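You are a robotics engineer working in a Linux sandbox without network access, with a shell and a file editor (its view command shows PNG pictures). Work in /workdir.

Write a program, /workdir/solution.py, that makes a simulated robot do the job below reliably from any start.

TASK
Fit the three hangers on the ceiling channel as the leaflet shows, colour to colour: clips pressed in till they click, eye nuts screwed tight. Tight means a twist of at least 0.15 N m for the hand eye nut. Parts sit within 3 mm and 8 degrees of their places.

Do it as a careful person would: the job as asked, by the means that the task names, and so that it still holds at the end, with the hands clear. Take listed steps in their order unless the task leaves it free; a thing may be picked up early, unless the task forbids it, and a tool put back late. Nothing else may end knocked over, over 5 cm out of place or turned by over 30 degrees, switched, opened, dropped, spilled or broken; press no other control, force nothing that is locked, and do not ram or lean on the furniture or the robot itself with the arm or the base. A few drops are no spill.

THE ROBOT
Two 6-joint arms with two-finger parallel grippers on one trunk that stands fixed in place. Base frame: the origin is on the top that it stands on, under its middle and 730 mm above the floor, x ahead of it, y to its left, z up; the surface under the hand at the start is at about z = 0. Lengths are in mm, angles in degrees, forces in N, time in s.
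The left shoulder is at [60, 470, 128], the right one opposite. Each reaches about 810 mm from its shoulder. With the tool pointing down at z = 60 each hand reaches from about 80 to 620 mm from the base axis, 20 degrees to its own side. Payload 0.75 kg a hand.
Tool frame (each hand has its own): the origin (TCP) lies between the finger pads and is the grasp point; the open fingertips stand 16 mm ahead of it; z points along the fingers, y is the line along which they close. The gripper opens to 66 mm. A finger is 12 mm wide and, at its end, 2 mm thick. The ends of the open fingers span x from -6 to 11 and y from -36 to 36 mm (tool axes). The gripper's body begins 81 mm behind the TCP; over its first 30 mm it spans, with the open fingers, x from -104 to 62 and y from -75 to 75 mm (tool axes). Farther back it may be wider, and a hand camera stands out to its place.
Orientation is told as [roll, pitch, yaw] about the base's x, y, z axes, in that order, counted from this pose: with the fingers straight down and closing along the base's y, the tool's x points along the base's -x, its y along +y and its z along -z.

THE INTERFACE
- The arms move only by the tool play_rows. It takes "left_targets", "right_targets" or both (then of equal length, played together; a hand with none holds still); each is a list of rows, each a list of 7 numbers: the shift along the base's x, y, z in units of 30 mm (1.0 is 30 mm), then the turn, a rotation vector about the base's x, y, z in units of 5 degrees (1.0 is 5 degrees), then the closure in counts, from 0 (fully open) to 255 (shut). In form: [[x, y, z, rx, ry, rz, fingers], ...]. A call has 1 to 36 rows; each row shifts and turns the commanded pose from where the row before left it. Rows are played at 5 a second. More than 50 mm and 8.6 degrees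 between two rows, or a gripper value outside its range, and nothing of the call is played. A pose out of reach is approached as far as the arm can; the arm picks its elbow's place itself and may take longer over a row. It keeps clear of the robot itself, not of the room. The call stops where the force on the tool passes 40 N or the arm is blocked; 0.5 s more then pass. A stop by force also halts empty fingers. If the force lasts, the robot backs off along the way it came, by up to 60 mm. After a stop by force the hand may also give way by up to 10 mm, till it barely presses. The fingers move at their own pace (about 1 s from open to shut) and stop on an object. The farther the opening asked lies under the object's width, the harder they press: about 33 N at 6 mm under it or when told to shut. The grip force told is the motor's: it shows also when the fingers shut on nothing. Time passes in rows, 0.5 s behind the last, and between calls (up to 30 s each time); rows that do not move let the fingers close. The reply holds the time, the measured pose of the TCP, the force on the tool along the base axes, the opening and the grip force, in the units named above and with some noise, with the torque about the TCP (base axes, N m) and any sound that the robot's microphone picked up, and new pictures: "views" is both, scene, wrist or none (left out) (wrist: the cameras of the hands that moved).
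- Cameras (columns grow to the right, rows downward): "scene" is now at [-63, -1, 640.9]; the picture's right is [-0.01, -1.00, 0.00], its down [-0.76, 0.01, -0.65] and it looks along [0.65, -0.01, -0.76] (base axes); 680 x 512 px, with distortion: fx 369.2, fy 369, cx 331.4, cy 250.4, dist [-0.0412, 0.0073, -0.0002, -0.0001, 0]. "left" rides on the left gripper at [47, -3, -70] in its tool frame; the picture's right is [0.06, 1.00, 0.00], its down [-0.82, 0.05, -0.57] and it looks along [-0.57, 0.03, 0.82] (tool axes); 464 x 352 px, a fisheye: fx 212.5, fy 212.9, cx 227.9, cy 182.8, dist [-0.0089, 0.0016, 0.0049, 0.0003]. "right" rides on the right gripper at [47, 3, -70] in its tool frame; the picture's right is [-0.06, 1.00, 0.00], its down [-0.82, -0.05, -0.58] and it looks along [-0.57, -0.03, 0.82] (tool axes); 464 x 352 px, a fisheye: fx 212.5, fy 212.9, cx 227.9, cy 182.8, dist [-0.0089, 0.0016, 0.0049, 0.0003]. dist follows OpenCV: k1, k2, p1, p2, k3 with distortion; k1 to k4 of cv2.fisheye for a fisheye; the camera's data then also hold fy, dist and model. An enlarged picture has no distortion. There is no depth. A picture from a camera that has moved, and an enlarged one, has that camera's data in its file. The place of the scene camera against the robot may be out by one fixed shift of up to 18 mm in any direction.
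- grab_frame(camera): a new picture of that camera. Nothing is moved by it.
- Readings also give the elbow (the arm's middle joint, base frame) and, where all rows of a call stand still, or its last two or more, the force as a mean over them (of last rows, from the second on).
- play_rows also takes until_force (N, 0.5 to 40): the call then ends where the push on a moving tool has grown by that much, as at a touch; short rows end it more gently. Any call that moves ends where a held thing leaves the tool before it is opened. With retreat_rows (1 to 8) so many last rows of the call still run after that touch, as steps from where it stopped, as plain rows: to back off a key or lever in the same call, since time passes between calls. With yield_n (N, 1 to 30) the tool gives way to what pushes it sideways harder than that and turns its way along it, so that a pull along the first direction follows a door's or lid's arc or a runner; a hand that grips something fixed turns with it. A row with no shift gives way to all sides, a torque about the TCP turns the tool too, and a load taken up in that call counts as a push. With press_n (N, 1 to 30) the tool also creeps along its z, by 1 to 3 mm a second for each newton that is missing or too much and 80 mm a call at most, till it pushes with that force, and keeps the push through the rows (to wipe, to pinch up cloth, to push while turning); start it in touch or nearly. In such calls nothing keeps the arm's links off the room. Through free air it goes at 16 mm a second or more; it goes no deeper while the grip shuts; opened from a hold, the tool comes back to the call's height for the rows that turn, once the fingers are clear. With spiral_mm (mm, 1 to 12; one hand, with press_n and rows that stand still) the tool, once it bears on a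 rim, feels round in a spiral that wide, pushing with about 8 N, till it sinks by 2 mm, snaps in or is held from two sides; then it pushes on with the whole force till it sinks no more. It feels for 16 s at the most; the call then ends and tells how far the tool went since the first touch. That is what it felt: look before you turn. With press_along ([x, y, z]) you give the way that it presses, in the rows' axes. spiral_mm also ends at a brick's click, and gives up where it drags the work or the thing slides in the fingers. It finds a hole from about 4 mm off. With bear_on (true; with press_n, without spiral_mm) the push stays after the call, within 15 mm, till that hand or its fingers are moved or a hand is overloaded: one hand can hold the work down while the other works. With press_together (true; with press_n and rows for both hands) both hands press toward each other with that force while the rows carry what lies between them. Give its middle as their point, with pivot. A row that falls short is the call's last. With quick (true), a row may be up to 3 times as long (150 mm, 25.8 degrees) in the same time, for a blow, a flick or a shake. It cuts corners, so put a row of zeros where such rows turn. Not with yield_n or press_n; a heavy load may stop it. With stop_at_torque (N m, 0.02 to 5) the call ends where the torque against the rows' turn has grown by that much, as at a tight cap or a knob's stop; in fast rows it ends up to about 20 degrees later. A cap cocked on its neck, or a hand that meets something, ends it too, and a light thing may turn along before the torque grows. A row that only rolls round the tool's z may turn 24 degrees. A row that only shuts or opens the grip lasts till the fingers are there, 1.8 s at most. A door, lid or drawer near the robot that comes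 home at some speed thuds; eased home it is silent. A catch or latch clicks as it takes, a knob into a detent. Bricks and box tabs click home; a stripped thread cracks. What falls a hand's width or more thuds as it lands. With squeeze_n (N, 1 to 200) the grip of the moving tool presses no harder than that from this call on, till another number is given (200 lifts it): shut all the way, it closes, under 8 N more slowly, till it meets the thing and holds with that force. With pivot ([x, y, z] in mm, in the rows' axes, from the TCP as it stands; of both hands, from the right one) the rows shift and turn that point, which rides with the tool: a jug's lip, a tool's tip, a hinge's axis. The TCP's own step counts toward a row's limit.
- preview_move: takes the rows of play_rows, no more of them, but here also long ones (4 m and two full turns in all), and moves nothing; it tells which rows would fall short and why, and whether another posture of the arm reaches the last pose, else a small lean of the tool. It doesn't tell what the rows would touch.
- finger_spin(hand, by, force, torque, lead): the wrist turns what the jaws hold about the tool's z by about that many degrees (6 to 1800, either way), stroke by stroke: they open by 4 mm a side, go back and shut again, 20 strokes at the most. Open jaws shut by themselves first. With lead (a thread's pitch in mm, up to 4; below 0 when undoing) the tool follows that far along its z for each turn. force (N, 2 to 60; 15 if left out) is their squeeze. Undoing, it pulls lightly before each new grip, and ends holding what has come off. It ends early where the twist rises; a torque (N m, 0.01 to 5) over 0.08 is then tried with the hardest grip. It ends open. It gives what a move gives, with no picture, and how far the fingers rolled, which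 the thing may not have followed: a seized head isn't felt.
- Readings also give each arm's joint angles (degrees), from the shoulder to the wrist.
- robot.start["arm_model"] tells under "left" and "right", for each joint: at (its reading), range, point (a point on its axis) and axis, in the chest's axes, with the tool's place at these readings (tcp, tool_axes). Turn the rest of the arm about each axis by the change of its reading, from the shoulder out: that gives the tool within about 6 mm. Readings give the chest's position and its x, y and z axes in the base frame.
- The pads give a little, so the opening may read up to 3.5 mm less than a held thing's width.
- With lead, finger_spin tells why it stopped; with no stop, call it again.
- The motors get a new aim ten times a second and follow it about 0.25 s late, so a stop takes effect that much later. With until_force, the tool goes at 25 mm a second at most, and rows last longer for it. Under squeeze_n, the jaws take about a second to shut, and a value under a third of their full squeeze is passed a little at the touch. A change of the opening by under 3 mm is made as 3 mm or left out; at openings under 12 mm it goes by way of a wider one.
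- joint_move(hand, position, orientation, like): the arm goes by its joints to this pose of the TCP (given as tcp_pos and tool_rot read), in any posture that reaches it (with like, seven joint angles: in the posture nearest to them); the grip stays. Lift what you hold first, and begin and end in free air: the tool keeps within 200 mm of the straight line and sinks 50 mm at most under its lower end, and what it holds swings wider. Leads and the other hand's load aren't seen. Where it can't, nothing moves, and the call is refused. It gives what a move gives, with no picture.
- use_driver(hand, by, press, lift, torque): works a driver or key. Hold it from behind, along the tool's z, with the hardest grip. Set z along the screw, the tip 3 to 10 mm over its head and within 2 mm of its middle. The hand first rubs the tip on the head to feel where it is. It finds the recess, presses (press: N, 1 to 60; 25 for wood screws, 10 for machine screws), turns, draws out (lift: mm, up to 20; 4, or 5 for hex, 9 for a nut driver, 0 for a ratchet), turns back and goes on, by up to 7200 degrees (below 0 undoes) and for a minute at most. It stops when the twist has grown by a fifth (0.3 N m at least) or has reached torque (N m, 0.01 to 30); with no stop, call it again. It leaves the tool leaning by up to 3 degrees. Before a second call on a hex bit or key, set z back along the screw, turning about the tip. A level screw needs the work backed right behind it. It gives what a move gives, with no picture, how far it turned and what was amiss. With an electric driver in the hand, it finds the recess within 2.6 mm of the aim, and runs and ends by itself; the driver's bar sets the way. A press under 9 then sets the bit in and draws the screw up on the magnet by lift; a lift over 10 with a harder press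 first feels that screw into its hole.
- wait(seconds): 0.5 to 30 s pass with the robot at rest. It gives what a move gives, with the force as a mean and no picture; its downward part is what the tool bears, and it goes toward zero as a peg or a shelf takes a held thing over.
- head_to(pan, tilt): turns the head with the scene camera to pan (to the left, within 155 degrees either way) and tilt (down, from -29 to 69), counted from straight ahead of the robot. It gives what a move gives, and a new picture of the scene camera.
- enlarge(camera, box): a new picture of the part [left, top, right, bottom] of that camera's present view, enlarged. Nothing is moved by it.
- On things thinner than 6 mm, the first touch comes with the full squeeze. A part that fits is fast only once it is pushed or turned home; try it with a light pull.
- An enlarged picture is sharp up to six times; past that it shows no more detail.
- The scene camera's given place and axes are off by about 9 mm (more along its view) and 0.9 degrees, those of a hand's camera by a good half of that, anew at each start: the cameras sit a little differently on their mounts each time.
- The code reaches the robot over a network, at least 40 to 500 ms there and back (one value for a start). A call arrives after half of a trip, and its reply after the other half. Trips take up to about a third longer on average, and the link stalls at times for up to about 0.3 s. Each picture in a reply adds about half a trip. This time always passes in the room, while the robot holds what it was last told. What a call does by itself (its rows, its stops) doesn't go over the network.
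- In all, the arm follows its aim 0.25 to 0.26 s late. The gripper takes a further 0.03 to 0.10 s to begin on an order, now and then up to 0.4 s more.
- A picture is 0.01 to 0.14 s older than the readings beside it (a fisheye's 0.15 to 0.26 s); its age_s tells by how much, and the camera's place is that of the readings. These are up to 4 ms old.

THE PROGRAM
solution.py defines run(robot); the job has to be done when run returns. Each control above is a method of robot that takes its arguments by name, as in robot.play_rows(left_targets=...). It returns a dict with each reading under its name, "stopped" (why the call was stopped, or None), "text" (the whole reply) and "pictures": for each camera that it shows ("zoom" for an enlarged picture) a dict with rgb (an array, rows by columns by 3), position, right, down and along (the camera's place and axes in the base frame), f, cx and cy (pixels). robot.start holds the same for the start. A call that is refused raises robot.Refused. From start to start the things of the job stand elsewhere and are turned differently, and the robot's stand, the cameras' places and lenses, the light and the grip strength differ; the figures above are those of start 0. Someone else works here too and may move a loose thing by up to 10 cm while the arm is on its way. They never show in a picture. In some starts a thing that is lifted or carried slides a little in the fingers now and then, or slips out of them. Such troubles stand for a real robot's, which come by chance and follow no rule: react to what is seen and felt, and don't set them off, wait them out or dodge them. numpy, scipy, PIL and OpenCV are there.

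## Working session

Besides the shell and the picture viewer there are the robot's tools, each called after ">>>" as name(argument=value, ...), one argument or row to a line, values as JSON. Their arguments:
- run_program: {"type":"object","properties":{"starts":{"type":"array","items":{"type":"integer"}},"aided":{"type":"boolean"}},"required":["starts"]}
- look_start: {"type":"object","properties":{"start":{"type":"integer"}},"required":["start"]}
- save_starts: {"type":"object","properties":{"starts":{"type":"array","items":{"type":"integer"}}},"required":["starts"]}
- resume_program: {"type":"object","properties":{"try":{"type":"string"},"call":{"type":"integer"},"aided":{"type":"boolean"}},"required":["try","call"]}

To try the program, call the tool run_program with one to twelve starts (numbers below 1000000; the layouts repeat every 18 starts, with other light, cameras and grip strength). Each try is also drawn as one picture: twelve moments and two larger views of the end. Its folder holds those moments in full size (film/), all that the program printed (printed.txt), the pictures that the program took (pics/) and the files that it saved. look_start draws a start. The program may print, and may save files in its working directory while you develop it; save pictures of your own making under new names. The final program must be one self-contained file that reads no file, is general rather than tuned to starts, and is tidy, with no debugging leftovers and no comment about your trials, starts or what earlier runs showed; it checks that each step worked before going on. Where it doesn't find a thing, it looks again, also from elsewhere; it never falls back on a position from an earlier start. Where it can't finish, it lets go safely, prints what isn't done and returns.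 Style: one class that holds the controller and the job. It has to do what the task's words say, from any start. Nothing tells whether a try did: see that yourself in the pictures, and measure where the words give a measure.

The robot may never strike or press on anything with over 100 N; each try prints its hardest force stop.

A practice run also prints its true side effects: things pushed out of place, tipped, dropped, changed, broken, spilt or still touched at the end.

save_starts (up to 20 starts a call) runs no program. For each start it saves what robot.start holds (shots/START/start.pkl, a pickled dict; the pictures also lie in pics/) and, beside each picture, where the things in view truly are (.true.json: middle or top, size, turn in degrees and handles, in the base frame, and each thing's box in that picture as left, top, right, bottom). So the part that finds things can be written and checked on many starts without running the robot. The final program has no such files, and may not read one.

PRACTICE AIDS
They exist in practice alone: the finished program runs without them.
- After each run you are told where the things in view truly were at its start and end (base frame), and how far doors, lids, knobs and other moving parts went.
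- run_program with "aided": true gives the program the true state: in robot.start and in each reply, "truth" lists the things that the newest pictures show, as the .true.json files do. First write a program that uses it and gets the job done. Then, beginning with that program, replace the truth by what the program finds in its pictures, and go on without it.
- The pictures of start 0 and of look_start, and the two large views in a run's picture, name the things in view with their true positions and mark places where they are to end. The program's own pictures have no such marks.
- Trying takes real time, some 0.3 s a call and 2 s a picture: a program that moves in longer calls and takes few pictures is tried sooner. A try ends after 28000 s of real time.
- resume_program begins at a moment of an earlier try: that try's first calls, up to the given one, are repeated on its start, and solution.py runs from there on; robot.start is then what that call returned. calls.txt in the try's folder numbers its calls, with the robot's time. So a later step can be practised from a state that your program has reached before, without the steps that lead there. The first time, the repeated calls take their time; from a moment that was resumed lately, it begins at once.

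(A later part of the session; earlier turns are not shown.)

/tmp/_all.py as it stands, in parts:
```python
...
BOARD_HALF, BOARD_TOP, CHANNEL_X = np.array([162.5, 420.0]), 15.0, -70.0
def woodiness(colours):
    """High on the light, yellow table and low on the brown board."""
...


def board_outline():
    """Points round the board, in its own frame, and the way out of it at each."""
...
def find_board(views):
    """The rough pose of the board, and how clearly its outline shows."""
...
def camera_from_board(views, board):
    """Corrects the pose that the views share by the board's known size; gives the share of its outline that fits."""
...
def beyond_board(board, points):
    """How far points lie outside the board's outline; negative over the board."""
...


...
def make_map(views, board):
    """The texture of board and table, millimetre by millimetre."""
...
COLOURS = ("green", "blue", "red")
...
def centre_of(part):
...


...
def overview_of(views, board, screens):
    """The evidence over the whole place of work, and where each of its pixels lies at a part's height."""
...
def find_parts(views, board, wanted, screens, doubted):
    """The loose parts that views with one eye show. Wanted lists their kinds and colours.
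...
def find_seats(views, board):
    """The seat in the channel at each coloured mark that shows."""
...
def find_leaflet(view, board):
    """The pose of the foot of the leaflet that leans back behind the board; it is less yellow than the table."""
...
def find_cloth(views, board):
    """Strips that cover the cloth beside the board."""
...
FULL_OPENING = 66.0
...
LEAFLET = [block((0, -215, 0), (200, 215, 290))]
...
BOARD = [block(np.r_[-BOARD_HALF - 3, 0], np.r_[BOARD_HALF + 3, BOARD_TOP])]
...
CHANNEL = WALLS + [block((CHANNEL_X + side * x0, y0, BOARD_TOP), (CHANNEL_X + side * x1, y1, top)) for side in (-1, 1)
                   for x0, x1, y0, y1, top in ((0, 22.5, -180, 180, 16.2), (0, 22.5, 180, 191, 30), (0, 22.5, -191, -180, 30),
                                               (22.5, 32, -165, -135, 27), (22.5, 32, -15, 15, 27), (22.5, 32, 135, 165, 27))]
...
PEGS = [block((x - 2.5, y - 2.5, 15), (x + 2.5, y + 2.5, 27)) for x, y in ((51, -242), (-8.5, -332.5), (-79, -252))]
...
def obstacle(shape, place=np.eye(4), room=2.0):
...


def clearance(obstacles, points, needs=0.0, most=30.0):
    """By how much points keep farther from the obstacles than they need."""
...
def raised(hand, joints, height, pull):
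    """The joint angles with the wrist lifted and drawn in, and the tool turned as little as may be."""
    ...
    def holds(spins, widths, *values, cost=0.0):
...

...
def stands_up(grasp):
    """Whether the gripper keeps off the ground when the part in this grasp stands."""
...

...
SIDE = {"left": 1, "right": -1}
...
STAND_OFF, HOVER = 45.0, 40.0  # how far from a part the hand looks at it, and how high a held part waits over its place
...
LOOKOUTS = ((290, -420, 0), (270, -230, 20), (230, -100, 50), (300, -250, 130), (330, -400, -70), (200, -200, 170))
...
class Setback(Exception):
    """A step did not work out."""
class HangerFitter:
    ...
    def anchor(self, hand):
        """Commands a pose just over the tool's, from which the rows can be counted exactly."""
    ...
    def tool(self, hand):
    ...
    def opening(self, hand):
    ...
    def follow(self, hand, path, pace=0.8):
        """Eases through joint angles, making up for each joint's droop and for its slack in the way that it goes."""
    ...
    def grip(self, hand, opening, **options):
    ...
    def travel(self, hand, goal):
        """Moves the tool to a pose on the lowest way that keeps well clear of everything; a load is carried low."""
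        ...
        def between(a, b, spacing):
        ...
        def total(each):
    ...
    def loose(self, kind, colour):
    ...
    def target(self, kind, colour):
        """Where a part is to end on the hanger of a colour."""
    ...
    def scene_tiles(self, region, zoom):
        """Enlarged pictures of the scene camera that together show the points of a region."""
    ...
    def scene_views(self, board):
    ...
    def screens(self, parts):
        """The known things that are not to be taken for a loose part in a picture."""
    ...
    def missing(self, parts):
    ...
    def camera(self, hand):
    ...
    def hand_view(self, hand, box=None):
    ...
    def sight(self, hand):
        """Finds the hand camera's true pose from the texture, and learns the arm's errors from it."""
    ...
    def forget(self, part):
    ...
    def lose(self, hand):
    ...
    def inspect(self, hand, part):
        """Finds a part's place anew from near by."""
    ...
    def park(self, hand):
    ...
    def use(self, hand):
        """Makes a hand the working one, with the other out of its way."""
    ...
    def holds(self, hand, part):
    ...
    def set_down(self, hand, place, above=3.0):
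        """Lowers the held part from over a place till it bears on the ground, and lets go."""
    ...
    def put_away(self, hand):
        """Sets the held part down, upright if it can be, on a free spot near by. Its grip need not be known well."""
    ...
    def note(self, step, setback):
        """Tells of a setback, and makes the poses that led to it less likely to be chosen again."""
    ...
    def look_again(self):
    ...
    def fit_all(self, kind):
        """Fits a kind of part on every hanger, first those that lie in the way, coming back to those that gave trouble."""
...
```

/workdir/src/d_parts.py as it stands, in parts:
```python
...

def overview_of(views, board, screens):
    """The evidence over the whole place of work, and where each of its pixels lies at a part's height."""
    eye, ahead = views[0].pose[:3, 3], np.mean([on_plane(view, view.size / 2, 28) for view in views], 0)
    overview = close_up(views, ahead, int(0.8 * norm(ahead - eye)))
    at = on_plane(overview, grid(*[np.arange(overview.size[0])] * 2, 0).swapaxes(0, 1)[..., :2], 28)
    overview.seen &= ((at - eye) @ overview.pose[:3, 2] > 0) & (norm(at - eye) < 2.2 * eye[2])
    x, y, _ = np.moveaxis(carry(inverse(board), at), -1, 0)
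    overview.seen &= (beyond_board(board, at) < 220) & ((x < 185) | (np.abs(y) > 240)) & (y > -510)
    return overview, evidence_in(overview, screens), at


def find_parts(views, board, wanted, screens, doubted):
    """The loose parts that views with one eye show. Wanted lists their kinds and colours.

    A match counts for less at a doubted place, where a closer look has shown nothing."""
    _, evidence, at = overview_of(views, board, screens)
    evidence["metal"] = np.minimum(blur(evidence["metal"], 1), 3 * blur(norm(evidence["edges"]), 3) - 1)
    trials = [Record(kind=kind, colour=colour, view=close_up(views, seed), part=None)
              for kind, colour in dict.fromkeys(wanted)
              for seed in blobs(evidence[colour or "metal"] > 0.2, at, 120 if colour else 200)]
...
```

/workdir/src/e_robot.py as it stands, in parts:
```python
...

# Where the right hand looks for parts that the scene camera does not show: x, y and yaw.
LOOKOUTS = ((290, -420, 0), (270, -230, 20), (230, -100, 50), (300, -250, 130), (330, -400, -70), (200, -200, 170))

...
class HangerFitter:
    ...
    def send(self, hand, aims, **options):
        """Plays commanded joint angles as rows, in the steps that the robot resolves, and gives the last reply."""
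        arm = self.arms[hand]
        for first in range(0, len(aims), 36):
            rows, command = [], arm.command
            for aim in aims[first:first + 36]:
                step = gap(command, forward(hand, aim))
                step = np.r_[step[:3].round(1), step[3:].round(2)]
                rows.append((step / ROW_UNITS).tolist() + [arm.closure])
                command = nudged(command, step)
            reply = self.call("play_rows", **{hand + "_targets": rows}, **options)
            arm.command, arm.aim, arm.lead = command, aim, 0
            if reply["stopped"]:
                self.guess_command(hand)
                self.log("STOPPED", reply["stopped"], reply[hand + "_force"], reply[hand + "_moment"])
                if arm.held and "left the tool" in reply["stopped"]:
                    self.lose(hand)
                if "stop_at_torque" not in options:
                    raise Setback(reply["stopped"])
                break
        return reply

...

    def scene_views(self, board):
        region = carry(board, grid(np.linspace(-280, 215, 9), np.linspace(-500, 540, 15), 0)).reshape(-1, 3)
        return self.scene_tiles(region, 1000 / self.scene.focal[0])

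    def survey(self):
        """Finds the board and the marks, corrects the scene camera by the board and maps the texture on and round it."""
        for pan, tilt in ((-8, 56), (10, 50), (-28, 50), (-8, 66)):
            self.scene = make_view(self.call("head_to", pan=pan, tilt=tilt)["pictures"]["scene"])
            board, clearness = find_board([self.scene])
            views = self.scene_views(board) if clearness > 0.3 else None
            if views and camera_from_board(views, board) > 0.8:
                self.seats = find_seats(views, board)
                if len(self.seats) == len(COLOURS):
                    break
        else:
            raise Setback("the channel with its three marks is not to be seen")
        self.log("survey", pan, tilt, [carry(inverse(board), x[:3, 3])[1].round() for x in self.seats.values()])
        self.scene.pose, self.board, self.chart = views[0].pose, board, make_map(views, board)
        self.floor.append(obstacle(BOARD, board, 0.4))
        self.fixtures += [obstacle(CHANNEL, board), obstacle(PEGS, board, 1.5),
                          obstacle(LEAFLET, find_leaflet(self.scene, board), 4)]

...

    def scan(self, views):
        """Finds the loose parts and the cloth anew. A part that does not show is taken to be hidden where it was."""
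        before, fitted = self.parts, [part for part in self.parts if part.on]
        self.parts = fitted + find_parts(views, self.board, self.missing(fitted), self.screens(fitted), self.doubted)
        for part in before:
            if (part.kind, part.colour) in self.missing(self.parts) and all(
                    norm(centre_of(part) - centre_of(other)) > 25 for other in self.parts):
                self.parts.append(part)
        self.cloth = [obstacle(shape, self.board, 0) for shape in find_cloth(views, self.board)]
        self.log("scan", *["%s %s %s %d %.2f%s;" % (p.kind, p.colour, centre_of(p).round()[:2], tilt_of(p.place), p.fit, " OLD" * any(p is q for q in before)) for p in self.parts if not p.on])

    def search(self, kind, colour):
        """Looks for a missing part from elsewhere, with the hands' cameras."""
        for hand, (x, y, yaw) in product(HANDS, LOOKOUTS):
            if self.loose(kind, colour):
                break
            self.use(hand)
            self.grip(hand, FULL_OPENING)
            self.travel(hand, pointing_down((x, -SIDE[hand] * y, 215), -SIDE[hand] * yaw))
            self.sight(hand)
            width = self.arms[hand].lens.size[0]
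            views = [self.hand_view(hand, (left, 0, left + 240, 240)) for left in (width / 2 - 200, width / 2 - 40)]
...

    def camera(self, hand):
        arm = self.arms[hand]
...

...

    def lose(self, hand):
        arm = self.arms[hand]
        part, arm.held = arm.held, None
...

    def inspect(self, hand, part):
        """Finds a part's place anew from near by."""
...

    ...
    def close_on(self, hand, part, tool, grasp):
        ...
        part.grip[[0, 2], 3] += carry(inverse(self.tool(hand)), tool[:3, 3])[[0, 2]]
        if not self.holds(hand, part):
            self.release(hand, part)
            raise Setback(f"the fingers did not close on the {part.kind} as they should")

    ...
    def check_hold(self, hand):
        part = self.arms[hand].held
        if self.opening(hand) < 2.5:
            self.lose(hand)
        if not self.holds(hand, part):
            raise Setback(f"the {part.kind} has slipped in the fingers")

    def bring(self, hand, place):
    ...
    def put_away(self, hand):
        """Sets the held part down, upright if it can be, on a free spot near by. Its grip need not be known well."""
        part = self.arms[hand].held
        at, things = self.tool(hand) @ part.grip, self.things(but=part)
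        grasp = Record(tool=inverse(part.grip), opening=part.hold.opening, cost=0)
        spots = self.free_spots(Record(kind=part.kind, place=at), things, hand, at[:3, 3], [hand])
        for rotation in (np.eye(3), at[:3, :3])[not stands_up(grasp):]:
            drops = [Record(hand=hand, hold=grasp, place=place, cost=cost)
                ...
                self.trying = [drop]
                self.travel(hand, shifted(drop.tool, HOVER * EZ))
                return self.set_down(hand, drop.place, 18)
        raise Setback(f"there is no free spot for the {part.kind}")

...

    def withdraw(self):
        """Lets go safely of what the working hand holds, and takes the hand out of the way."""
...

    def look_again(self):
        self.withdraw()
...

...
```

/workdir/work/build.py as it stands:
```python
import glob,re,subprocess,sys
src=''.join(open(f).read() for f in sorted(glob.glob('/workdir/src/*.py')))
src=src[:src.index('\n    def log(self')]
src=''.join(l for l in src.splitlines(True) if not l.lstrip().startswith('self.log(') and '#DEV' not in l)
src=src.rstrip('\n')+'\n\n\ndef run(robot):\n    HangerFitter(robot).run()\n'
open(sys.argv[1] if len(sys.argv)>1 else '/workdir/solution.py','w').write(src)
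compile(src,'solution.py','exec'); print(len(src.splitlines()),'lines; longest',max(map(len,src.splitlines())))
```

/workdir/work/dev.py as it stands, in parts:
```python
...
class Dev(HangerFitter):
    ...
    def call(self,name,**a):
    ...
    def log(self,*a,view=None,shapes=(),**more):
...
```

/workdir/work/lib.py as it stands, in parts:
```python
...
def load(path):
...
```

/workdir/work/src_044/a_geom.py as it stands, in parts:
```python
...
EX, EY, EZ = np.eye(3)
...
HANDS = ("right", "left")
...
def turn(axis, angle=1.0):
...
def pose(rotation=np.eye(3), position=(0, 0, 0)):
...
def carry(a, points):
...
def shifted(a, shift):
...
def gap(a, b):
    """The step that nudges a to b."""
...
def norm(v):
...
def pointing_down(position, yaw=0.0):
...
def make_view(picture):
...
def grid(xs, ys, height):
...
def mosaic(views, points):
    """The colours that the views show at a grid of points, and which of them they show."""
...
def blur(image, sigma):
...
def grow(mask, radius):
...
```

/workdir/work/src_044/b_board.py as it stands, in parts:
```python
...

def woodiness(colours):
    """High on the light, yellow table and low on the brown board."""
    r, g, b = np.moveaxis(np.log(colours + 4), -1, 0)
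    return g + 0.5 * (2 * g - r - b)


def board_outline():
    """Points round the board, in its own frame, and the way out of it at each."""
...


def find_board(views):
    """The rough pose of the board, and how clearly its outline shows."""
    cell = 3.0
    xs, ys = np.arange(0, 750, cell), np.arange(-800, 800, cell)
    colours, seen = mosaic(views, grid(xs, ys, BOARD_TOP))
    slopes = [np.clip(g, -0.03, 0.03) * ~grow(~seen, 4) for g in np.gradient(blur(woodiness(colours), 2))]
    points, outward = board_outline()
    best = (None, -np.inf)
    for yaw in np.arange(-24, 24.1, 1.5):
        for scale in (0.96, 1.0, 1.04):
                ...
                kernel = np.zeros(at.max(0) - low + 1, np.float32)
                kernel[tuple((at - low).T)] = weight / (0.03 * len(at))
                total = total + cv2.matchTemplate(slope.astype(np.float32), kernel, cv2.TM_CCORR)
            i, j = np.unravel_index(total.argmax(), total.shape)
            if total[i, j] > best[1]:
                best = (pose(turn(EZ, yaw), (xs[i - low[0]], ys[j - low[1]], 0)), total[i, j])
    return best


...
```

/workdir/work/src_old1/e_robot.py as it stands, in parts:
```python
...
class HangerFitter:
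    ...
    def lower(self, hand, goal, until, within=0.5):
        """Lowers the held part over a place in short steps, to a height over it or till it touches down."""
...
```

```bash
cd /workdir && grep -h -B14 "set down" runs/039*/log.txt runs/04[0-3]*/log.txt | grep -v "sight\|hop" | cut -c1-110 | awk '/press 5/{n++; b=b"\n"$0} /set down/{if(n>5 && k++<2) print b; n=0; b=""}'; python3 - <<'E'
import sys; sys.path.insert(0,'work'); from ed import *
# the board
between(B,'def woodiness(colours):','def board_outline():','''def woodiness(colours):
    """High on the yellow table and low on the brown board, in light and in shadow alike."""
    return np.log(colours + 4) @ [-1, 2, -1]


''')
sub(B,'''def find_board(views):
    """The rough pose of the board, and how clearly its outline shows."""''','''def find_boards(view):
    """A few rough poses for the board, first the one at which its outline shows most clearly."""''')
sub(B,'''    cell = 3.0
    xs, ys = np.arange(0, 750, cell), np.arange(-800, 800, cell)
    colours, seen = mosaic(views, grid(xs, ys, BOARD_TOP))
    slopes = [np.clip(g, -0.03, 0.03) * ~grow(~seen, 4) for g in np.gradient(blur(woodiness(colours), 2))]
    points, outward = board_outline()
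    best = (None, -np.inf)
''','''    cell, steep = 3.0, 0.015
    xs, ys = np.arange(0, 750, cell), np.arange(-800, 800, cell)
    colours, seen = mosaic([view], grid(xs, ys, BOARD_TOP))
    slopes = [np.clip(g, -steep, steep) * ~grow(~seen, 4) for g in np.gradient(blur(woodiness(colours), 2))]
    points, outward = board_outline()
    found = []
''')
sub(B,'weight / (0.03 * len(at))','weight / (steep * len(at))')
sub(B,'''            if total[i, j] > best[1]:
                best = (pose(turn(EZ, yaw), (xs[i - low[0]], ys[j - low[1]], 0)), total[i, j])
    return best
''','''            found.append((total[i, j], pose(turn(EZ, yaw), (xs[i - low[0]], ys[j - low[1]], 0))))
    return [board for clearness, board in sorted(found, key=lambda each: -each[0])[:5] if clearness > 0.3]
''')
between(E,'''    def scene_views(self, board):''','''        self.log("survey"''','''    def scene_views(self, board, area=WORK_AREA):
        region = carry(board, grid(np.linspace(*area[0], 9), np.linspace(*area[1], 15), 0)).reshape(-1, 3)
        return self.scene_tiles(region, 1000 / self.scene.focal[0])

    def board_fits(self):
        """Poses of the board whose outline fits well, each with the corrected views; the head turns to find more."""
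        for least, (pan, tilt) in product((0.87, 0.75), HEAD_POSES):
            self.scene = make_view(self.call("head_to", pan=pan, tilt=tilt)["pictures"]["scene"])
            for board in find_boards(self.scene):
                views = self.scene_views(board)
                share = camera_from_board(views, board)
                self.log("board", pan, tilt, board[:3, 3], "%.2f" % share)
                if share > least:
                    yield board, views

    def survey(self):
        """Finds the board and the marks, corrects the scene camera by the board and maps the texture on and round it."""
        for board, views in self.board_fits():
            self.seats = find_seats(views, board)
            if len(self.seats) == len(COLOURS):
                break
        else:
            raise Setback("the channel with its three marks is not to be seen")
''')
sub(E,'self.log("survey", pan, tilt, ','self.log("survey", ')
sub(E,'''
# Where the right hand looks for parts that''','''# The pan and tilt at which the head looks for the board.
HEAD_POSES = ((-8, 56), (10, 50), (-28, 50), (-8, 66))
# The spans of x and y, in the board's frame, where parts are expected, and those of the rest of the table.
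WORK_AREA = ((-280, 215), (-500, 540))
OUTSKIRTS = (((-260, 330), (540, 830)), ((-460, -280), (-300, 500)), ((215, 330), (-480, -240)), ((215, 330), (240, 540)))
# Where the right hand looks for parts that''')
# the search
sub(P,'''def overview_of(views, board, screens):
    """The evidence over the whole place of work, and where each of its pixels lies at a part's height."""''','''def overview_of(views, board, screens, reach):
    """The evidence over the table up to a reach beyond the board, and where each pixel lies at a part's height."""''')
sub(P,'''(beyond_board(board, at) < 220) & ((x < 185) | (np.abs(y) > 240)) & (y > -510)''','''(beyond_board(board, at) < reach) & (x < np.where(np.abs(y) > 240, 380, 185)) & (y > -510)''')
sub(P,'def find_parts(views, board, wanted, screens, doubted):','def find_parts(views, board, wanted, screens, doubted, reach=220):')
sub(P,'overview_of(views, board, screens)\n','overview_of(views, board, screens, reach)\n')
between(E,'    def search(self, kind, colour):','    def camera(self, hand):','''    def other_views(self):
        """Views of the rest of the table by the scene camera, and then of the place of work by the hands' cameras."""
        for area in OUTSKIRTS:
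            yield self.scene_views(self.board, area)
        for hand, (x, y, yaw) in product(HANDS, LOOKOUTS):
            self.use(hand)
            self.grip(hand, FULL_OPENING)
            self.travel(hand, pointing_down((x, -SIDE[hand] * y, 215), -SIDE[hand] * yaw))
            self.sight(hand)
            width = self.arms[hand].lens.size[0]
            yield [self.hand_view(hand, (left, 0, left + 240, 240)) for left in (width / 2 - 200, width / 2 - 40)]

    def search(self, kind, colour):
        """Looks for a missing part farther off, and from elsewhere."""
        others = self.other_views()
        while not self.loose(kind, colour) and (views := next(others, None)):
            self.parts += find_parts(views, self.board, self.missing(self.parts), self.screens(self.parts), self.doubted, 440)
            self.log("search", len(views), self.missing(self.parts), view=views[0])

''')
# slips
sub(E,'''                if arm.held and "left the tool" in reply["stopped"]:
                    self.lose(hand)
''','''                if arm.held and "left the tool" in reply["stopped"]:
                    raise Setback(f"the {arm.held.kind} has slipped")
''')
between(E,'    def lose(self, hand):','    def inspect(self','')
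sub(E,'''        if self.opening(hand) < 2.5:
            self.lose(hand)
        if not self.holds(hand, part):
            raise Setback(f"the {part.kind} has slipped in the fingers")
''','''        if not self.holds(hand, part):
            raise Setback(f"the {part.kind} has slipped")
''')
sub(E,'''        """Sets the held part down, upright if it can be, on a free spot near by. Its grip need not be known well."""
        part = self.arms[hand].held
''','''        """Sets the held part down, upright if it can be, on a free spot near by. After a slip it may hang much lower."""
        part = self.arms[hand].held
        firm, above = (True, 18) if self.holds(hand, part) else (False, 38)
''')
sub(E,'[not stands_up(grasp):]','[not (firm and stands_up(grasp)):]')
sub(E,'''                self.travel(hand, shifted(drop.tool, HOVER * EZ))
                return self.set_down(hand, drop.place, 18)
''','''                self.travel(hand, shifted(drop.tool, (above + 22) * EZ))
                return self.set_down(hand, drop.place, above)
''')
between(E,'    def withdraw(self):','    def look_again(self):','''    def rise(self, hand):
        self.follow(hand, [raised(hand, self.arms[hand].joints, HOVER, 0)], 0.3)

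    def let_go(self, hand):
        """Empties a hand. After a slip the fingers close further, on nothing, on a hanger's stud or on the part again."""
        arm, part = self.arms[hand], self.arms[hand].held
        if part and not part.on:
            self.grip(hand, 0)
            at_hanger = any(norm(gap(seat, self.tool(hand))[:2]) < 12 for seat in self.seats.values())
            if self.holds(hand, part) or self.opening(hand) > 2.5 and not at_hanger:
                self.rise(hand)
                if self.opening(hand) > 2.5:
                    return self.put_away(hand)
            print(f"the {part.kind} is out of the fingers")
            self.forget(part)
        arm.held = None
        if arm.closure == 255 and self.opening(hand) > 2.5:
            self.grip(hand, self.opening(hand) + 20)

    def withdraw(self):
        """Lets go safely of what the working hand holds, and takes the hand out of the way."""
        hand = self.working
        for _ in range(3 * bool(hand)):
            try:
                self.let_go(hand)
                if self.tool(hand)[2, 3] < 170:
                    self.rise(hand)
                return self.park(hand)
            except Setback as setback:
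                self.note("drawing back", setback)
                self.anchor(hand)

''')
E
grep -n "lose(\|find_board\b\|find_board(" src/*.py work/dev.py work/fitdims.py; grep -n "def gap" -A5 src/a_geom.py; python3 work/build.py /tmp/try.py
```

```text
 755 2143.0   press 5 [ 129.93 -154.25   24.4 ] [0.2, 0.1, 0.6]  
 756 2144.4   press 5 [ 129.54 -156.6    21.97] [-0.3, 1.3, 1.3]  
 757 2145.8   press 5 [ 129.55 -157.87   20.64] [0.1, 0.4, 1.5]  
 758 2147.2   press 5 [ 129.45 -158.36   19.93] [1.1, 0.9, 8.1]  
 759 2148.6   press 5 [ 129.45 -158.36   19.94] [-0.4, -0.9, 3.4]  
 760 2150.0   press 5 [ 129.46 -158.36   19.93] [-0.7, -0.6, 6.1]  

 376  818.1   press 5 [ 117.68 -135.64   36.68] [-0.2, 0.0, 0.6]  
 377  819.1   press 5 [ 116.8  -137.36   33.8 ] [0.5, 0.4, -0.9]  
 378  820.0   press 5 [ 115.75 -139.24   31.55] [0.1, 0.2, -0.1]  
 379  821.0   press 5 [ 115.22 -140.83   28.  ] [0.1, -0.2, 0.9]  
 380  822.0   press 5 [ 114.95 -141.93   26.42] [0.4, 0.8, 0.8]  
 381  823.0   press 5 [ 114.37 -143.21   24.36] [-0.4, -0.8, 2.9]  
 382  824.0   press 5 [ 114.27 -143.21   24.26] [0.3, 0.2, 3.8]  
50:def gap(a, b):
51-    """The step that nudges a to b."""
52-    return np.r_[b[:3, 3] - a[:3, 3], turn_vector(b[:3, :3] @ a[:3, :3].T)]
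53-
54-
55-def norm(v):
2121 lines; longest 128
```

```bash
cd /workdir && python3 - <<'E'
import sys; sys.path.insert(0,'work'); from ed import *
sub(E,'range(3 * bool(hand))','range(4 * bool(hand))')
E
head -12 work/fitdims.py; tail -2 runs/048_start63/calls.txt; cat > solution.py <<'E'
import sys; sys.path.insert(0,'/workdir/work')
from dev import *
def run(robot):
    f=Dev(robot); P=sorted(glob.glob('/workdir/runs/048_start63/pics/*.png'))[3:10]
    f.scene=load(P[0]); views=[load(p) for p in P[1:]]
    for v in views: v.pose=f.scene.pose
    board=find_boards(f.scene)[0]; camera_from_board(views,board); f.seats=find_seats(views,board)
    f.scene.pose, f.board, f.chart = views[0].pose, board, make_map(views, board)
    f.floor.append(obstacle(BOARD, board, 0.4))
    f.fixtures += [obstacle(CHANNEL, board), obstacle(PEGS, board, 1.5), obstacle(LEAFLET, find_leaflet(f.scene, board), 4)]
    for c in ('green','blue'):
        f.parts.append(Record(kind='clip',colour=c,on=None,place=f.target('clip',c))); f.parts[-1].on=c
    for h in HANDS: f.park(h)
    f.look_again()
    try: f.fit_all('clip')
    finally: f.withdraw(); print(open('log.txt').read()[:6000])
E
```

```text
import sys; sys.path.insert(0,'/workdir/work'); from lib import *
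def overlay(shape,place,v,im=None,screens=(),col=(255,255,0)):
    im=v.rgb.copy() if im is None else im
    p,_,_=visible_edges(shape,place,v,screens)
    for x in project(v,carry(place,p)): cv2.circle(im,(int(round(x[0]*8)),int(round(x[1]*8))),6,col,-1,cv2.LINE_AA,3)
    return im
def fitdims(make,dims,items,free=None,reaches=(4,3,2,1.2,0.8,0.6,0.5),cam=True):
    """items: list of (place, [views]); fits dims, places and small camera corrections"""
    dims=np.array(dims,float); places=[p for p,_ in items]; d0=dims.copy()
    VV=[v for _,vs in items for v in vs]; base=[v.pose for v in VV]; camx=np.zeros((len(VV),6))
    for it,reach in enumerate(reaches):
        obs=[]
633 1122.7 s enlarge
634 1138.7 s play_rows
```

>>> resume_program(
  try="048_start63",
  call=198,
  aided=true,
)

```text
start 63: the program crashed; ended at 386 s after 0 calls; force stops 0; side effects: hg clip red is still touched; picture: runs/050_start63/film.png
truly, at the start (base frame, mm): rubber damper middle [428.0, -150.0, 28.0], turned -100.0 degrees; rubber damper middle [457.0, 55.0, 28.0], turned -122.0 degrees; rubber damper middle [364.0, -2.0, 28.0], turned 23.0 degrees; hanger clip middle [259.0, 133.0, 36.0], turned 147.0 degrees; hand eye nut middle [185.0, -349.0, 18.0], turned -136.0 degrees; hanger clip middle [325.0, 333.0, 35.0], turned 126.0 degrees; hand eye nut middle [404.0, -379.0, 22.0], turned -114.0 degrees; hanger clip middle [329.0, 172.0, 36.0], turned -167.0 degrees; hand eye nut middle [481.0, -369.0, 22.0], turned 93.0 degrees; orange work t-shirt middle [542.0, 449.0, 44.0], its own corners (two of the hem, then the upper outer ends) [[550.0, 355.0, 4.0], [523.0, 459.0, 2.0], [671.0, 368.0, 12.0], [483.0, 380.0, 1.0]], the middle of its top edge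 [574.0, 559.0, 4.0], 12% lying open; ceiling channel middle [278.0, -93.0, 24.0], turned -90.0 degrees; hanger kit board middle [348.0, -93.0, 14.0], turned -90.0 degrees; hanger leaflet middle [620.0, -93.0, 133.0], turned -90.0 degrees
truly, at the end (base frame, mm): rubber damper middle [428.0, -150.0, 28.0], turned -100.0 degrees; rubber damper middle [457.0, 55.0, 28.0], turned -122.0 degrees; rubber damper middle [364.0, -2.0, 28.0], turned 23.0 degrees; hanger clip middle [278.0, 17.0, 46.0], turned 91.0 degrees; hand eye nut middle [185.0, -349.0, 18.0], turned -136.0 degrees; hanger clip middle [278.0, -93.0, 46.0], turned -90.0 degrees; hand eye nut middle [404.0, -379.0, 22.0], turned -114.0 degrees; hanger clip middle [299.0, 541.0, 247.0], turned -180.0 degrees; hand eye nut middle [481.0, -369.0, 22.0], turned 93.0 degrees; orange work t-shirt middle [542.0, 449.0, 43.0], its own corners (two of the hem, then the upper outer ends) [[550.0, 355.0, 3.0], [523.0, 459.0, 2.0], [671.0, 368.0, 12.0], [483.0, 380.0, 1.0]], the middle of its top edge [574.0, 559.0, 4.0], 12% lying open
Traceback (most recent call last):
  File "solution.py", line 4, in run
    f=Dev(robot); P=sorted(glob.glob('/workdir/runs/048_start63/pics/*.png'))[3:10]
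  File "/tmp/_all.py", line 1175, in __init__
    arm.lens = make_view(robot.start["pictures"][hand])
                         ~~~~~~~~~~~~~~~~~~~~~~~^^^^^^
KeyError: 'right'
```

```bash
cd /workdir && python3 - <<'E'
s=open('solution.py').read()
s=s.replace("    f=Dev(robot);","""    st=dict(robot.wait(seconds=0.5)); st['pictures']={c:robot.grab_frame(camera=c)['pictures'][c] for c in ('left','right','scene')}; robot.start=st
    f=Dev(robot);""")
open('solution.py','w').write(s)
E
sed -n 278,288p runs/048_start63/calls.txt
```

```text
278 532.6 s play_rows
279 533.8 s play_rows
280 533.9 s enlarge
281 534.0 s enlarge
282 534.2 s enlarge
283 534.3 s enlarge
284 534.5 s enlarge
285 534.6 s enlarge
286 550.6 s play_rows
287 551.4 s play_rows
288 552.4 s play_rows
```

>>> resume_program(
  try="048_start63",
  call=285,
  aided=true,
)

```text
start 63: the program ran to its end; ended at 895 s after 163 calls; force stops 0; side effects: none; picture: runs/051_start63/film.png
truly, at the start (base frame, mm): rubber damper middle [428.0, -150.0, 28.0], turned -100.0 degrees; rubber damper middle [457.0, 55.0, 28.0], turned -122.0 degrees; rubber damper middle [364.0, -2.0, 28.0], turned 23.0 degrees; hanger clip middle [259.0, 133.0, 36.0], turned 147.0 degrees; hand eye nut middle [185.0, -349.0, 18.0], turned -136.0 degrees; hanger clip middle [325.0, 333.0, 35.0], turned 126.0 degrees; hand eye nut middle [404.0, -379.0, 22.0], turned -114.0 degrees; hanger clip middle [329.0, 172.0, 36.0], turned -167.0 degrees; hand eye nut middle [481.0, -369.0, 22.0], turned 93.0 degrees; orange work t-shirt middle [542.0, 449.0, 44.0], its own corners (two of the hem, then the upper outer ends) [[550.0, 355.0, 4.0], [523.0, 459.0, 2.0], [671.0, 368.0, 12.0], [483.0, 380.0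, 1.0]], the middle of its top edge [574.0, 559.0, 4.0], 12% lying open; ceiling channel middle [278.0, -93.0, 24.0], turned -90.0 degrees; hanger kit board middle [348.0, -93.0, 14.0], turned -90.0 degrees; hanger leaflet middle [620.0, -93.0, 133.0], turned -90.0 degrees
truly, at the end (base frame, mm): rubber damper middle [428.0, -150.0, 28.0], turned -100.0 degrees; rubber damper middle [457.0, 55.0, 28.0], turned -122.0 degrees; rubber damper middle [364.0, -2.0, 28.0], turned 23.0 degrees; hanger clip middle [278.0, 17.0, 46.0], turned 90.0 degrees; hand eye nut middle [185.0, -349.0, 18.0], turned -136.0 degrees; hanger clip middle [278.0, -93.0, 46.0], turned -90.0 degrees; hand eye nut middle [404.0, -379.0, 22.0], turned -114.0 degrees; hanger clip middle [278.0, -203.0, 46.0], turned -89.0 degrees; hand eye nut middle [481.0, -369.0, 22.0], turned 93.0 degrees; orange work t-shirt middle [544.0, 437.0, 40.0], its own corners (two of the hem, then the upper outer ends) [[551.0, 354.0, 3.0], [523.0, 459.0, 1.0], [672.0, 370.0, 12.0], [483.0, 380.0, 1.0]], the middle of its top edge [574.0, 559.0, 4.0], 12% lying open
 648.7 plan clip red stage 1 left 7.7 10.3 [  14.    9.  141. -154.   25.  166.] [-72.  34.  87. -43.  42. -99.] [120. -95.  -0.] w 38 
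  46  648.7 SETBACK clip red the clip does not show in one place 
  47  652.2   travel left 1 [0.0] [18 18] [ 16.07 -20.82 101.25   1.92 101.41  18.57] False 
  54  655.6 scan damper green [ 410. -152.] 0 0.71; damper blue [439.  53.] 0 0.65; damper red [346.  -4.] 0 0.65; nut None [ 166. -351.] 102 0.54; nut None [ 386. -382.] 94 0.53; clip red [441. 538.] 89 0.63 OLD; nut None [488. 435.] 95 0.33 OLD; @635
  54  655.6 plan clip red stage 1 left 9.2 11.0 [  14.    9.  141. -154.   25.  166.] [ -74.   47.   63.  -35.   49. -112.] [ 120. -165.   -0.] w 38 
  56  674.3   travel left 1 [0.0] [18.  14.5] [  15.41   -1.26  146.77 -144.19   21.38  157.47] False 
  60  683.0 inspect clip [-0.83 -0.27  0.86] tilt 90.9 fit 0.44 o006
  60  683.0 plan clip red stage 1 left 0.6 5.1 [-68.  46.  68. -49.  68. 104.] [ -81.   40.   82.  -25.   17. -145.] [ 120. -165.   -0.] w 38 
  60  683.0 plan clip red stage 2 left 7.1 11.5 [ 10.  11. 118.  -4.  32.  15.] [-76.  46.  58. -19.  72.  80.] [  96. -110.   20.] w 38 
  62  686.4   travel left 1 [0.0] [13.5 18. ] [ 10.56   3.36 118.53  -2.9   39.3   14.19] False 
  64  692.3 sight left [-1.2  -6.26 -0.12  2.55 -0.49  0.64] [-1.11 -6.28 -0.11  2.54 -0.48  0.64] 
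  65  692.3 inspect clip [ 0.91  0.29 -0.79] tilt 90.2 fit 0.59 o007
  65  692.3 plan clip red stage 1 right 1.7 1.8 [83. 32. 92. -5. 94. -9.] [109.  19. 127. -54.  68. 146.] [ 120. -165.   -0.] w 38 
  65  692.3 plan clip red stage 2 left 6.5 11.5 [ 11.  11. 117.  -6.  34.  17.] [-82.  45.  59.  -2.  58.  10.] [ 121. -159.   20.] w 38 
  70  702.2   hop [ 0.56  0.38 -0.71  0.13  0.18  0.44] [-0.3, -0.4, 1.5] 
  72  704.8 closed 37.5 32.8 [ 1.25  0.13 -0.17  0.13 -0.12  0.45] 
  73  706.8   travel left 3 [(-22.7), (-1.9), -5.0] [ 7.9 18. ] [-81.52  43.07  55.34  -1.84  63.59   9.56] True 
  75  715.0 sight left [-0.91 -0.4  -0.51 -0.02 -0.03  0.13] [-0.47 -0.31 -0.1  -0.05 -0.03  0.11] 
  76  715.0 grip clip [ 0.36  0.84 -0.63 -0.29  0.21 -0.53] 0.81 o008
  77  718.2 STOPPED stopped in row 7 (left hand): the held thing left the tool; the commanded pose is now the measured one [0.9, -1.7, 3.4] [0.06, -0.02, 0.02] 
  77  718.2 SETBACK clip red the clip has slipped 
  80  722.0   travel left 1 [0.0] [18 18] [ 16.05 -20.84 101.31   1.91 101.36  18.55] False 
  87  729.5 scan damper green [ 410. -152.] 0 0.74; damper red [346.  -4.] 0 0.6
```

```bash
cd /workdir; cut -c1-230 runs/051_start63/log.txt | grep -v " press \| hop " | head -75; ls runs/051_start63
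```

```text
   1  538.5   travel right 1 [0.0] [18 18] [-18.43 -25.15 104.62   0.   100.53 -18.43] False 
   3  541.2   travel left 1 [0.0] [18 18] [ 18.43 -25.15 104.62   0.   100.53  18.43] False 
  10  542.8 scan damper green [ 410. -152.] 0 0.72; damper blue [439.  53.] 0 0.67; damper red [346.  -4.] 0 0.66; nut None [ 166. -351.] 102 0.55; nut None [ 386. -382.] 94 0.53; @225
  12  542.8 search 2 [] o001
  12  542.8 plan clip red stage 1 left 8.4 10.3 [  16.    7.  146. -156.   27.  168.] [ -74.   33.   89.  -45.   38. -102.] [120. -95.  -0.] w 38 
  12  542.8   travel left 1 [0.0] [18 18] [-25.35 -28.26 120.31   0.    87.95 -25.35] False 
  14  572.0 sight left [-15.86  -1.43 -14.56  -2.29  -1.2    2.86] [-1.67  0.9  -4.4  -0.21 -0.13 -0.01] 
  14  572.0   travel left 1 [0.0] [18 18] [-32.05   1.75  96.87 -14.12  95.85  41.4 ] False 
  16  577.9 sight left [-5.24 -9.16 -6.73 -0.6  -0.2  -0.05] [ 0.19  0.86  0.04 -0.03 -0.02 -0.07] 
  16  577.9   travel left 1 [0.0] [18 18] [-66.44   2.73  96.5   16.88  84.39  83.62] False 
  18  584.2 sight left [ 4.77  0.69  0.66 -0.29 -0.03  0.16] [ 0.04 -0.03  0.01 -0.01 -0.   -0.02] 
  18  584.2   travel left 1 [0.0] [18 18] [-74.45   1.46 106.95  39.9   63.96 -47.51] False 
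  20  591.9 sight left [ 0.06 -0.83 -0.89 -0.01 -0.2   0.17] [-0.05 -0.27 -0.68 -0.01 -0.11  0.06] 
  20  591.9   travel left 1 [0.0] [18 18] [ -54.18    9.8    92.21   -3.96  104.13 -101.71] False 
  22  598.7 sight left [-0.35  0.42  0.27 -0.02 -0.02  0.04] [-0.07  0.1   0.09 -0.01 -0.02  0.03] 
  22  598.7   travel left 1 [0.0] [18 18] [ -36.91   -0.61  106.31   12.8    92.96 -145.8 ] False 
  24  604.0 sight left [ 0.11  0.61  0.36 -0.21  0.08  0.06] [ 0.07  0.34  0.22 -0.14  0.04  0.04] 
  24  604.0   travel left 1 [0.0] [18 18] [-30.22 -25.53 140.44  -0.25  20.88 -35.95] False 
  26  611.2 sight left [ 0.2  -0.13 -0.49 -0.05 -0.04 -0.05] [ 0.06 -0.02 -0.36 -0.02 -0.04 -0.04] 
  28  613.9   travel left 1 [0.0] [18.  14.4] [  15.26   -0.82  147.56 -147.46   23.09  162.  ] False 
  30  620.6 sight left [-0.09 -0.91 -3.15 -0.22 -0.83 -0.18] [ 0.63 -0.28 -2.66 -0.18 -0.94 -0.16] 
  31  620.6 inspect clip [-1.07 -0.5   1.56] tilt 91.2 fit 0.42 o002
  31  620.6 plan clip red stage 1 left 0.6 5.1 [-68.  46.  69. -49.  67. 105.] [ -81.   40.   82.  -25.   17. -145.] [ 120. -165.   -0.] w 38 
  31  620.6 plan clip red stage 2 left 7.1 11.5 [ 10.  11. 118.  -3.  32.  13.] [-76.  46.  59. -19.  71.  80.] [  96. -111.   20.] w 38 
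  33  624.2   travel left 1 [0.0] [13.6 18. ] [ 10.23   3.13 118.86  -2.05  38.87  12.67] False 
  36  630.2 inspect clip [ 1.    0.36 -1.1 ] tilt 90.0 fit 0.61 o003
  36  630.2 plan clip red stage 1 left 7.5 10.3 [  14.    9.  141. -153.   25.  165.] [-72.  34.  87. -43.  42. -99.] [120. -95.  -0.] w 38 
  38  633.4   travel left 1 [0.0] [18.  14.4] [  15.67   -1.17  146.81 -143.41   21.8   156.77] False 
  41  639.2 inspect clip [-1.   -0.26  1.13] tilt 91.1 fit 0.42 o004
  41  639.2 plan clip red stage 1 left 0.6 5.1 [-68.  46.  69. -49.  67. 105.] [ -81.   40.   82.  -25.   17. -145.] [ 120. -165.   -0.] w 38 
  41  639.2 plan clip red stage 2 left 7.2 11.5 [ 10.  11. 118.  -2.  32.  13.] [-76.  45.  59. -19.  71.  80.] [  96. -111.   20.] w 38 
  43  642.8   travel left 1 [0.0] [12.4 18. ] [ 10.06   3.14 118.81  -1.58  38.92  12.5 ] False 
  45  648.7 sight left [ 4.66  2.93 -5.81 -2.15  1.1  -1.3 ] [ 4.66  3.06 -5.77 -2.15  1.08 -1.29] 
  46  648.7 inspect clip [ 0.96  0.22 -1.16] tilt 89.8 fit 0.61 o005
  46  648.7 plan clip red stage 1 left 7.7 10.3 [  14.    9.  141. -154.   25.  166.] [-72.  34.  87. -43.  42. -99.] [120. -95.  -0.] w 38 
  46  648.7 SETBACK clip red the clip does not show in one place 
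  47  652.2   travel left 1 [0.0] [18 18] [ 16.07 -20.82 101.25   1.92 101.41  18.57] False 
  54  655.6 scan damper green [ 410. -152.] 0 0.71; damper blue [439.  53.] 0 0.65; damper red [346.  -4.] 0 0.65; nut None [ 166. -351.] 102 0.54; nut None [ 386. -382.] 94 0.53; clip red [441. 538.] 89 0.63 OLD; nut None [488. 4
  54  655.6 plan clip red stage 1 left 9.2 11.0 [  14.    9.  141. -154.   25.  166.] [ -74.   47.   63.  -35.   49. -112.] [ 120. -165.   -0.] w 38 
  56  674.3   travel left 1 [0.0] [18.  14.5] [  15.41   -1.26  146.77 -144.19   21.38  157.47] False 
  60  683.0 inspect clip [-0.83 -0.27  0.86] tilt 90.9 fit 0.44 o006
  60  683.0 plan clip red stage 1 left 0.6 5.1 [-68.  46.  68. -49.  68. 104.] [ -81.   40.   82.  -25.   17. -145.] [ 120. -165.   -0.] w 38 
  60  683.0 plan clip red stage 2 left 7.1 11.5 [ 10.  11. 118.  -4.  32.  15.] [-76.  46.  58. -19.  72.  80.] [  96. -110.   20.] w 38 
  62  686.4   travel left 1 [0.0] [13.5 18. ] [ 10.56   3.36 118.53  -2.9   39.3   14.19] False 
  64  692.3 sight left [-1.2  -6.26 -0.12  2.55 -0.49  0.64] [-1.11 -6.28 -0.11  2.54 -0.48  0.64] 
  65  692.3 inspect clip [ 0.91  0.29 -0.79] tilt 90.2 fit 0.59 o007
  65  692.3 plan clip red stage 1 right 1.7 1.8 [83. 32. 92. -5. 94. -9.] [109.  19. 127. -54.  68. 146.] [ 120. -165.   -0.] w 38 
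  65  692.3 plan clip red stage 2 left 6.5 11.5 [ 11.  11. 117.  -6.  34.  17.] [-82.  45.  59.  -2.  58.  10.] [ 121. -159.   20.] w 38 
  72  704.8 closed 37.5 32.8 [ 1.25  0.13 -0.17  0.13 -0.12  0.45] 
  73  706.8   travel left 3 [(-22.7), (-1.9), -5.0] [ 7.9 18. ] [-81.52  43.07  55.34  -1.84  63.59   9.56] True 
  75  715.0 sight left [-0.91 -0.4  -0.51 -0.02 -0.03  0.13] [-0.47 -0.31 -0.1  -0.05 -0.03  0.11] 
  76  715.0 grip clip [ 0.36  0.84 -0.63 -0.29  0.21 -0.53] 0.81 o008
  77  718.2 STOPPED stopped in row 7 (left hand): the held thing left the tool; the commanded pose is now the measured one [0.9, -1.7, 3.4] [0.06, -0.02, 0.02] 
  77  718.2 SETBACK clip red the clip has slipped 
  80  722.0   travel left 1 [0.0] [18 18] [ 16.05 -20.84 101.31   1.91 101.36  18.55] False 
  87  729.5 scan damper green [ 410. -152.] 0 0.74; damper red [346.  -4.] 0 0.67; damper blue [439.  53.] 0 0.66; clip red [ 119. -141.] 91 0.62; nut None [ 166. -351.] 102 0.54; nut None [ 386. -382.] 94 0.53; nut None [488. 435
  87  729.5 plan clip red stage 1 right 0.6 2.0 [82. 31. 94. -3. 94. -5.] [111.  16. 134. -53.  67. 149.] [ 120. -200.   -0.] w 38 
  87  729.5   travel left 1 [0.0] [18 18] [ 16.05 -20.84 101.31   1.91 101.36  18.55] False 
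  88  752.5   travel right 1 [0.0] [18 18] [ 25.35 -28.26 120.31   0.    87.95  25.35] False 
  90  755.6 sight right [-25.6   -6.32   3.19  -0.99  -2.6    4.72] [-1.89 -0.68 -0.96 -0.08 -0.47 -0.02] 
  90  755.6   travel right 1 [0.0] [18 18] [ 29.2    3.25  97.29  17.11  93.59 -37.08] False 
  92  761.4 sight right [ 5.87 -7.91 -4.91  0.36  0.06 -0.54] [ 0.09 -0.05 -0.07  0.01  0.02 -0.  ] 
  92  761.4   travel right 1 [0.0] [18 18] [ 65.46   2.51  97.45 -13.09  83.4  -77.77] False 
  94  767.7 sight right [-1.13  0.52 -0.6  -0.51 -0.2   0.02] [-0.06  0.04 -0.17 -0.   -0.02  0.01] 
  94  767.7   travel right 1 [0.0] [18 18] [ 73.47   1.21 107.02 -35.81  63.6   53.32] False 
  96  775.5 sight right [-0.42 -1.03 -1.28  0.02 -0.14 -0.07] [-0.31 -0.54 -0.91  0.07 -0.16  0.  ] 
  96  775.5   travel right 1 [0.0] [18 18] [ 53.29   9.61  92.09   7.97 103.9  107.68] False 
  98  782.3 sight right [-1.84  0.39  0.43 -0.11 -0.13  0.15] [-0.59 -0.1   0.29  0.06 -0.07  0.05] 
  98  782.3   travel right 1 [0.0] [18 18] [ 35.95  -0.91 106.41  -8.78  92.63 151.74] False 
 100  787.7 sight right [ 1.06  0.07  0.71  0.06  0.03 -0.17] [ 0.53 -0.08  0.5   0.03  0.03 -0.13] 
 100  787.7   travel right 1 [0.0] [18 18] [ 29.41 -25.95 140.53   3.25  20.64  42.86] False 
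 102  795.0 sight right [-0.57 -0.61 -1.13  0.06 -0.48 -0.02] [-0.73 -0.55 -1.22  0.06 -0.4  -0.  ] 
 104  797.8   travel right 2 [(-7.7), 0.0] [18.   8.3] [ 78.62  33.02  82.92  -2.98 104.43  -3.8 ] False 
 106  805.3 sight right [ 0.01 -0.24 -1.06 -0.31 -0.18 -0.06] [-0.    0.04 -0.35 -0.14 -0.14 -0.08] 
 107  805.3 inspect clip [-0.57  0.63 -0.07] tilt 91.0 fit 0.59 o009
calls.txt
film
film.png
log.txt
o001.jpg
o001.pkl
o002.jpg
o002.pkl
o003.jpg
o003.pkl
o004.jpg
o004.pkl
o005.jpg
o005.pkl
o006.jpg
o006.pkl
o007.jpg
o007.pkl
o008.jpg
o008.pkl
o009.jpg
o009.pkl
o010.jpg
o010.pkl
o011.jpg
o011.pkl
o012.jpg
o012.pkl
o013.jpg
o013.pkl
pics
printed.txt
solution.py
```

```bash
cd /workdir && python3 - <<'E'
import sys; sys.path.insert(0,'work'); from ed import *
between(E,'    def scan(self, views):','        self.log("scan"','''    def look_for_parts(self, views, reach):
        """Adds the missing parts that views show up to a reach beyond the board. Grey in the cloth is seldom a nut."""
        found = find_parts(views, self.board, self.missing(self.parts), self.screens(self.parts), self.doubted, reach)
        self.parts += [part for part in found if part.fit > 0.45 or clearance(self.cloth, centre_of(part)[None]) > 0]

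    def scan(self, views):
        """Finds the loose parts and the cloth anew. A part that does not show is taken to be hidden where it was."""
        before, self.parts = self.parts, [part for part in self.parts if part.on]
        self.cloth = [obstacle(shape, self.board, 0) for shape in find_cloth(views, self.board)]
        self.look_for_parts(views, 220)
        for part in before:
            if (part.kind, part.colour) in self.missing(self.parts) and all(
                    norm(centre_of(part) - centre_of(other)) > 25 for other in self.parts):
                self.parts.append(part)
''')
sub(E,'''            self.parts += find_parts(views, self.board, self.missing(self.parts), self.screens(self.parts), self.doubted, 440)
''','''            self.look_for_parts(views, 440)
''')
sub(P,'doubted, reach=220):','doubted, reach):')
E
cat > solution.py <<'E'
import sys; sys.path.insert(0,'/workdir/work')
from dev import *
def run(robot):
    f=Dev(robot)
    for h in HANDS: f.park(h)
    f.survey(); f.look_again()
    T=[t for t in robot.grab_frame(camera='scene')['truth'] if isinstance(t,dict)] if False else None
    r=robot.grab_frame(camera='scene')['truth']; T=r['things'] if isinstance(r,dict) and 'things' in r else r
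    pickle.dump((r,f.board,[(p.kind,p.colour,p.place,p.fit) for p in f.parts],f.seats),open('found.pkl','wb'))
    print([l.split(None,2)[2].strip() for l in open('log.txt') if ' board ' in l or 'survey' in l],len(f.parts),'%.2f'%min(p.fit for p in f.parts))
    real=f.parts
    for i,area in enumerate(OUTSKIRTS):
        views=f.scene_views(f.board,area); scr=f.screens(real)
        found=find_parts(views,f.board,f.missing([]),scr,[],440)
        if found: print('  out',i,len(views),[(p.kind,p.colour,centre_of(p).round()[:2].tolist(),round(p.fit,2),bool(clearance(f.cloth,centre_of(p)[None])>0)) for p in found])
E
python3 work/build.py /tmp/try.py
```

```text
2126 lines; longest 128
```

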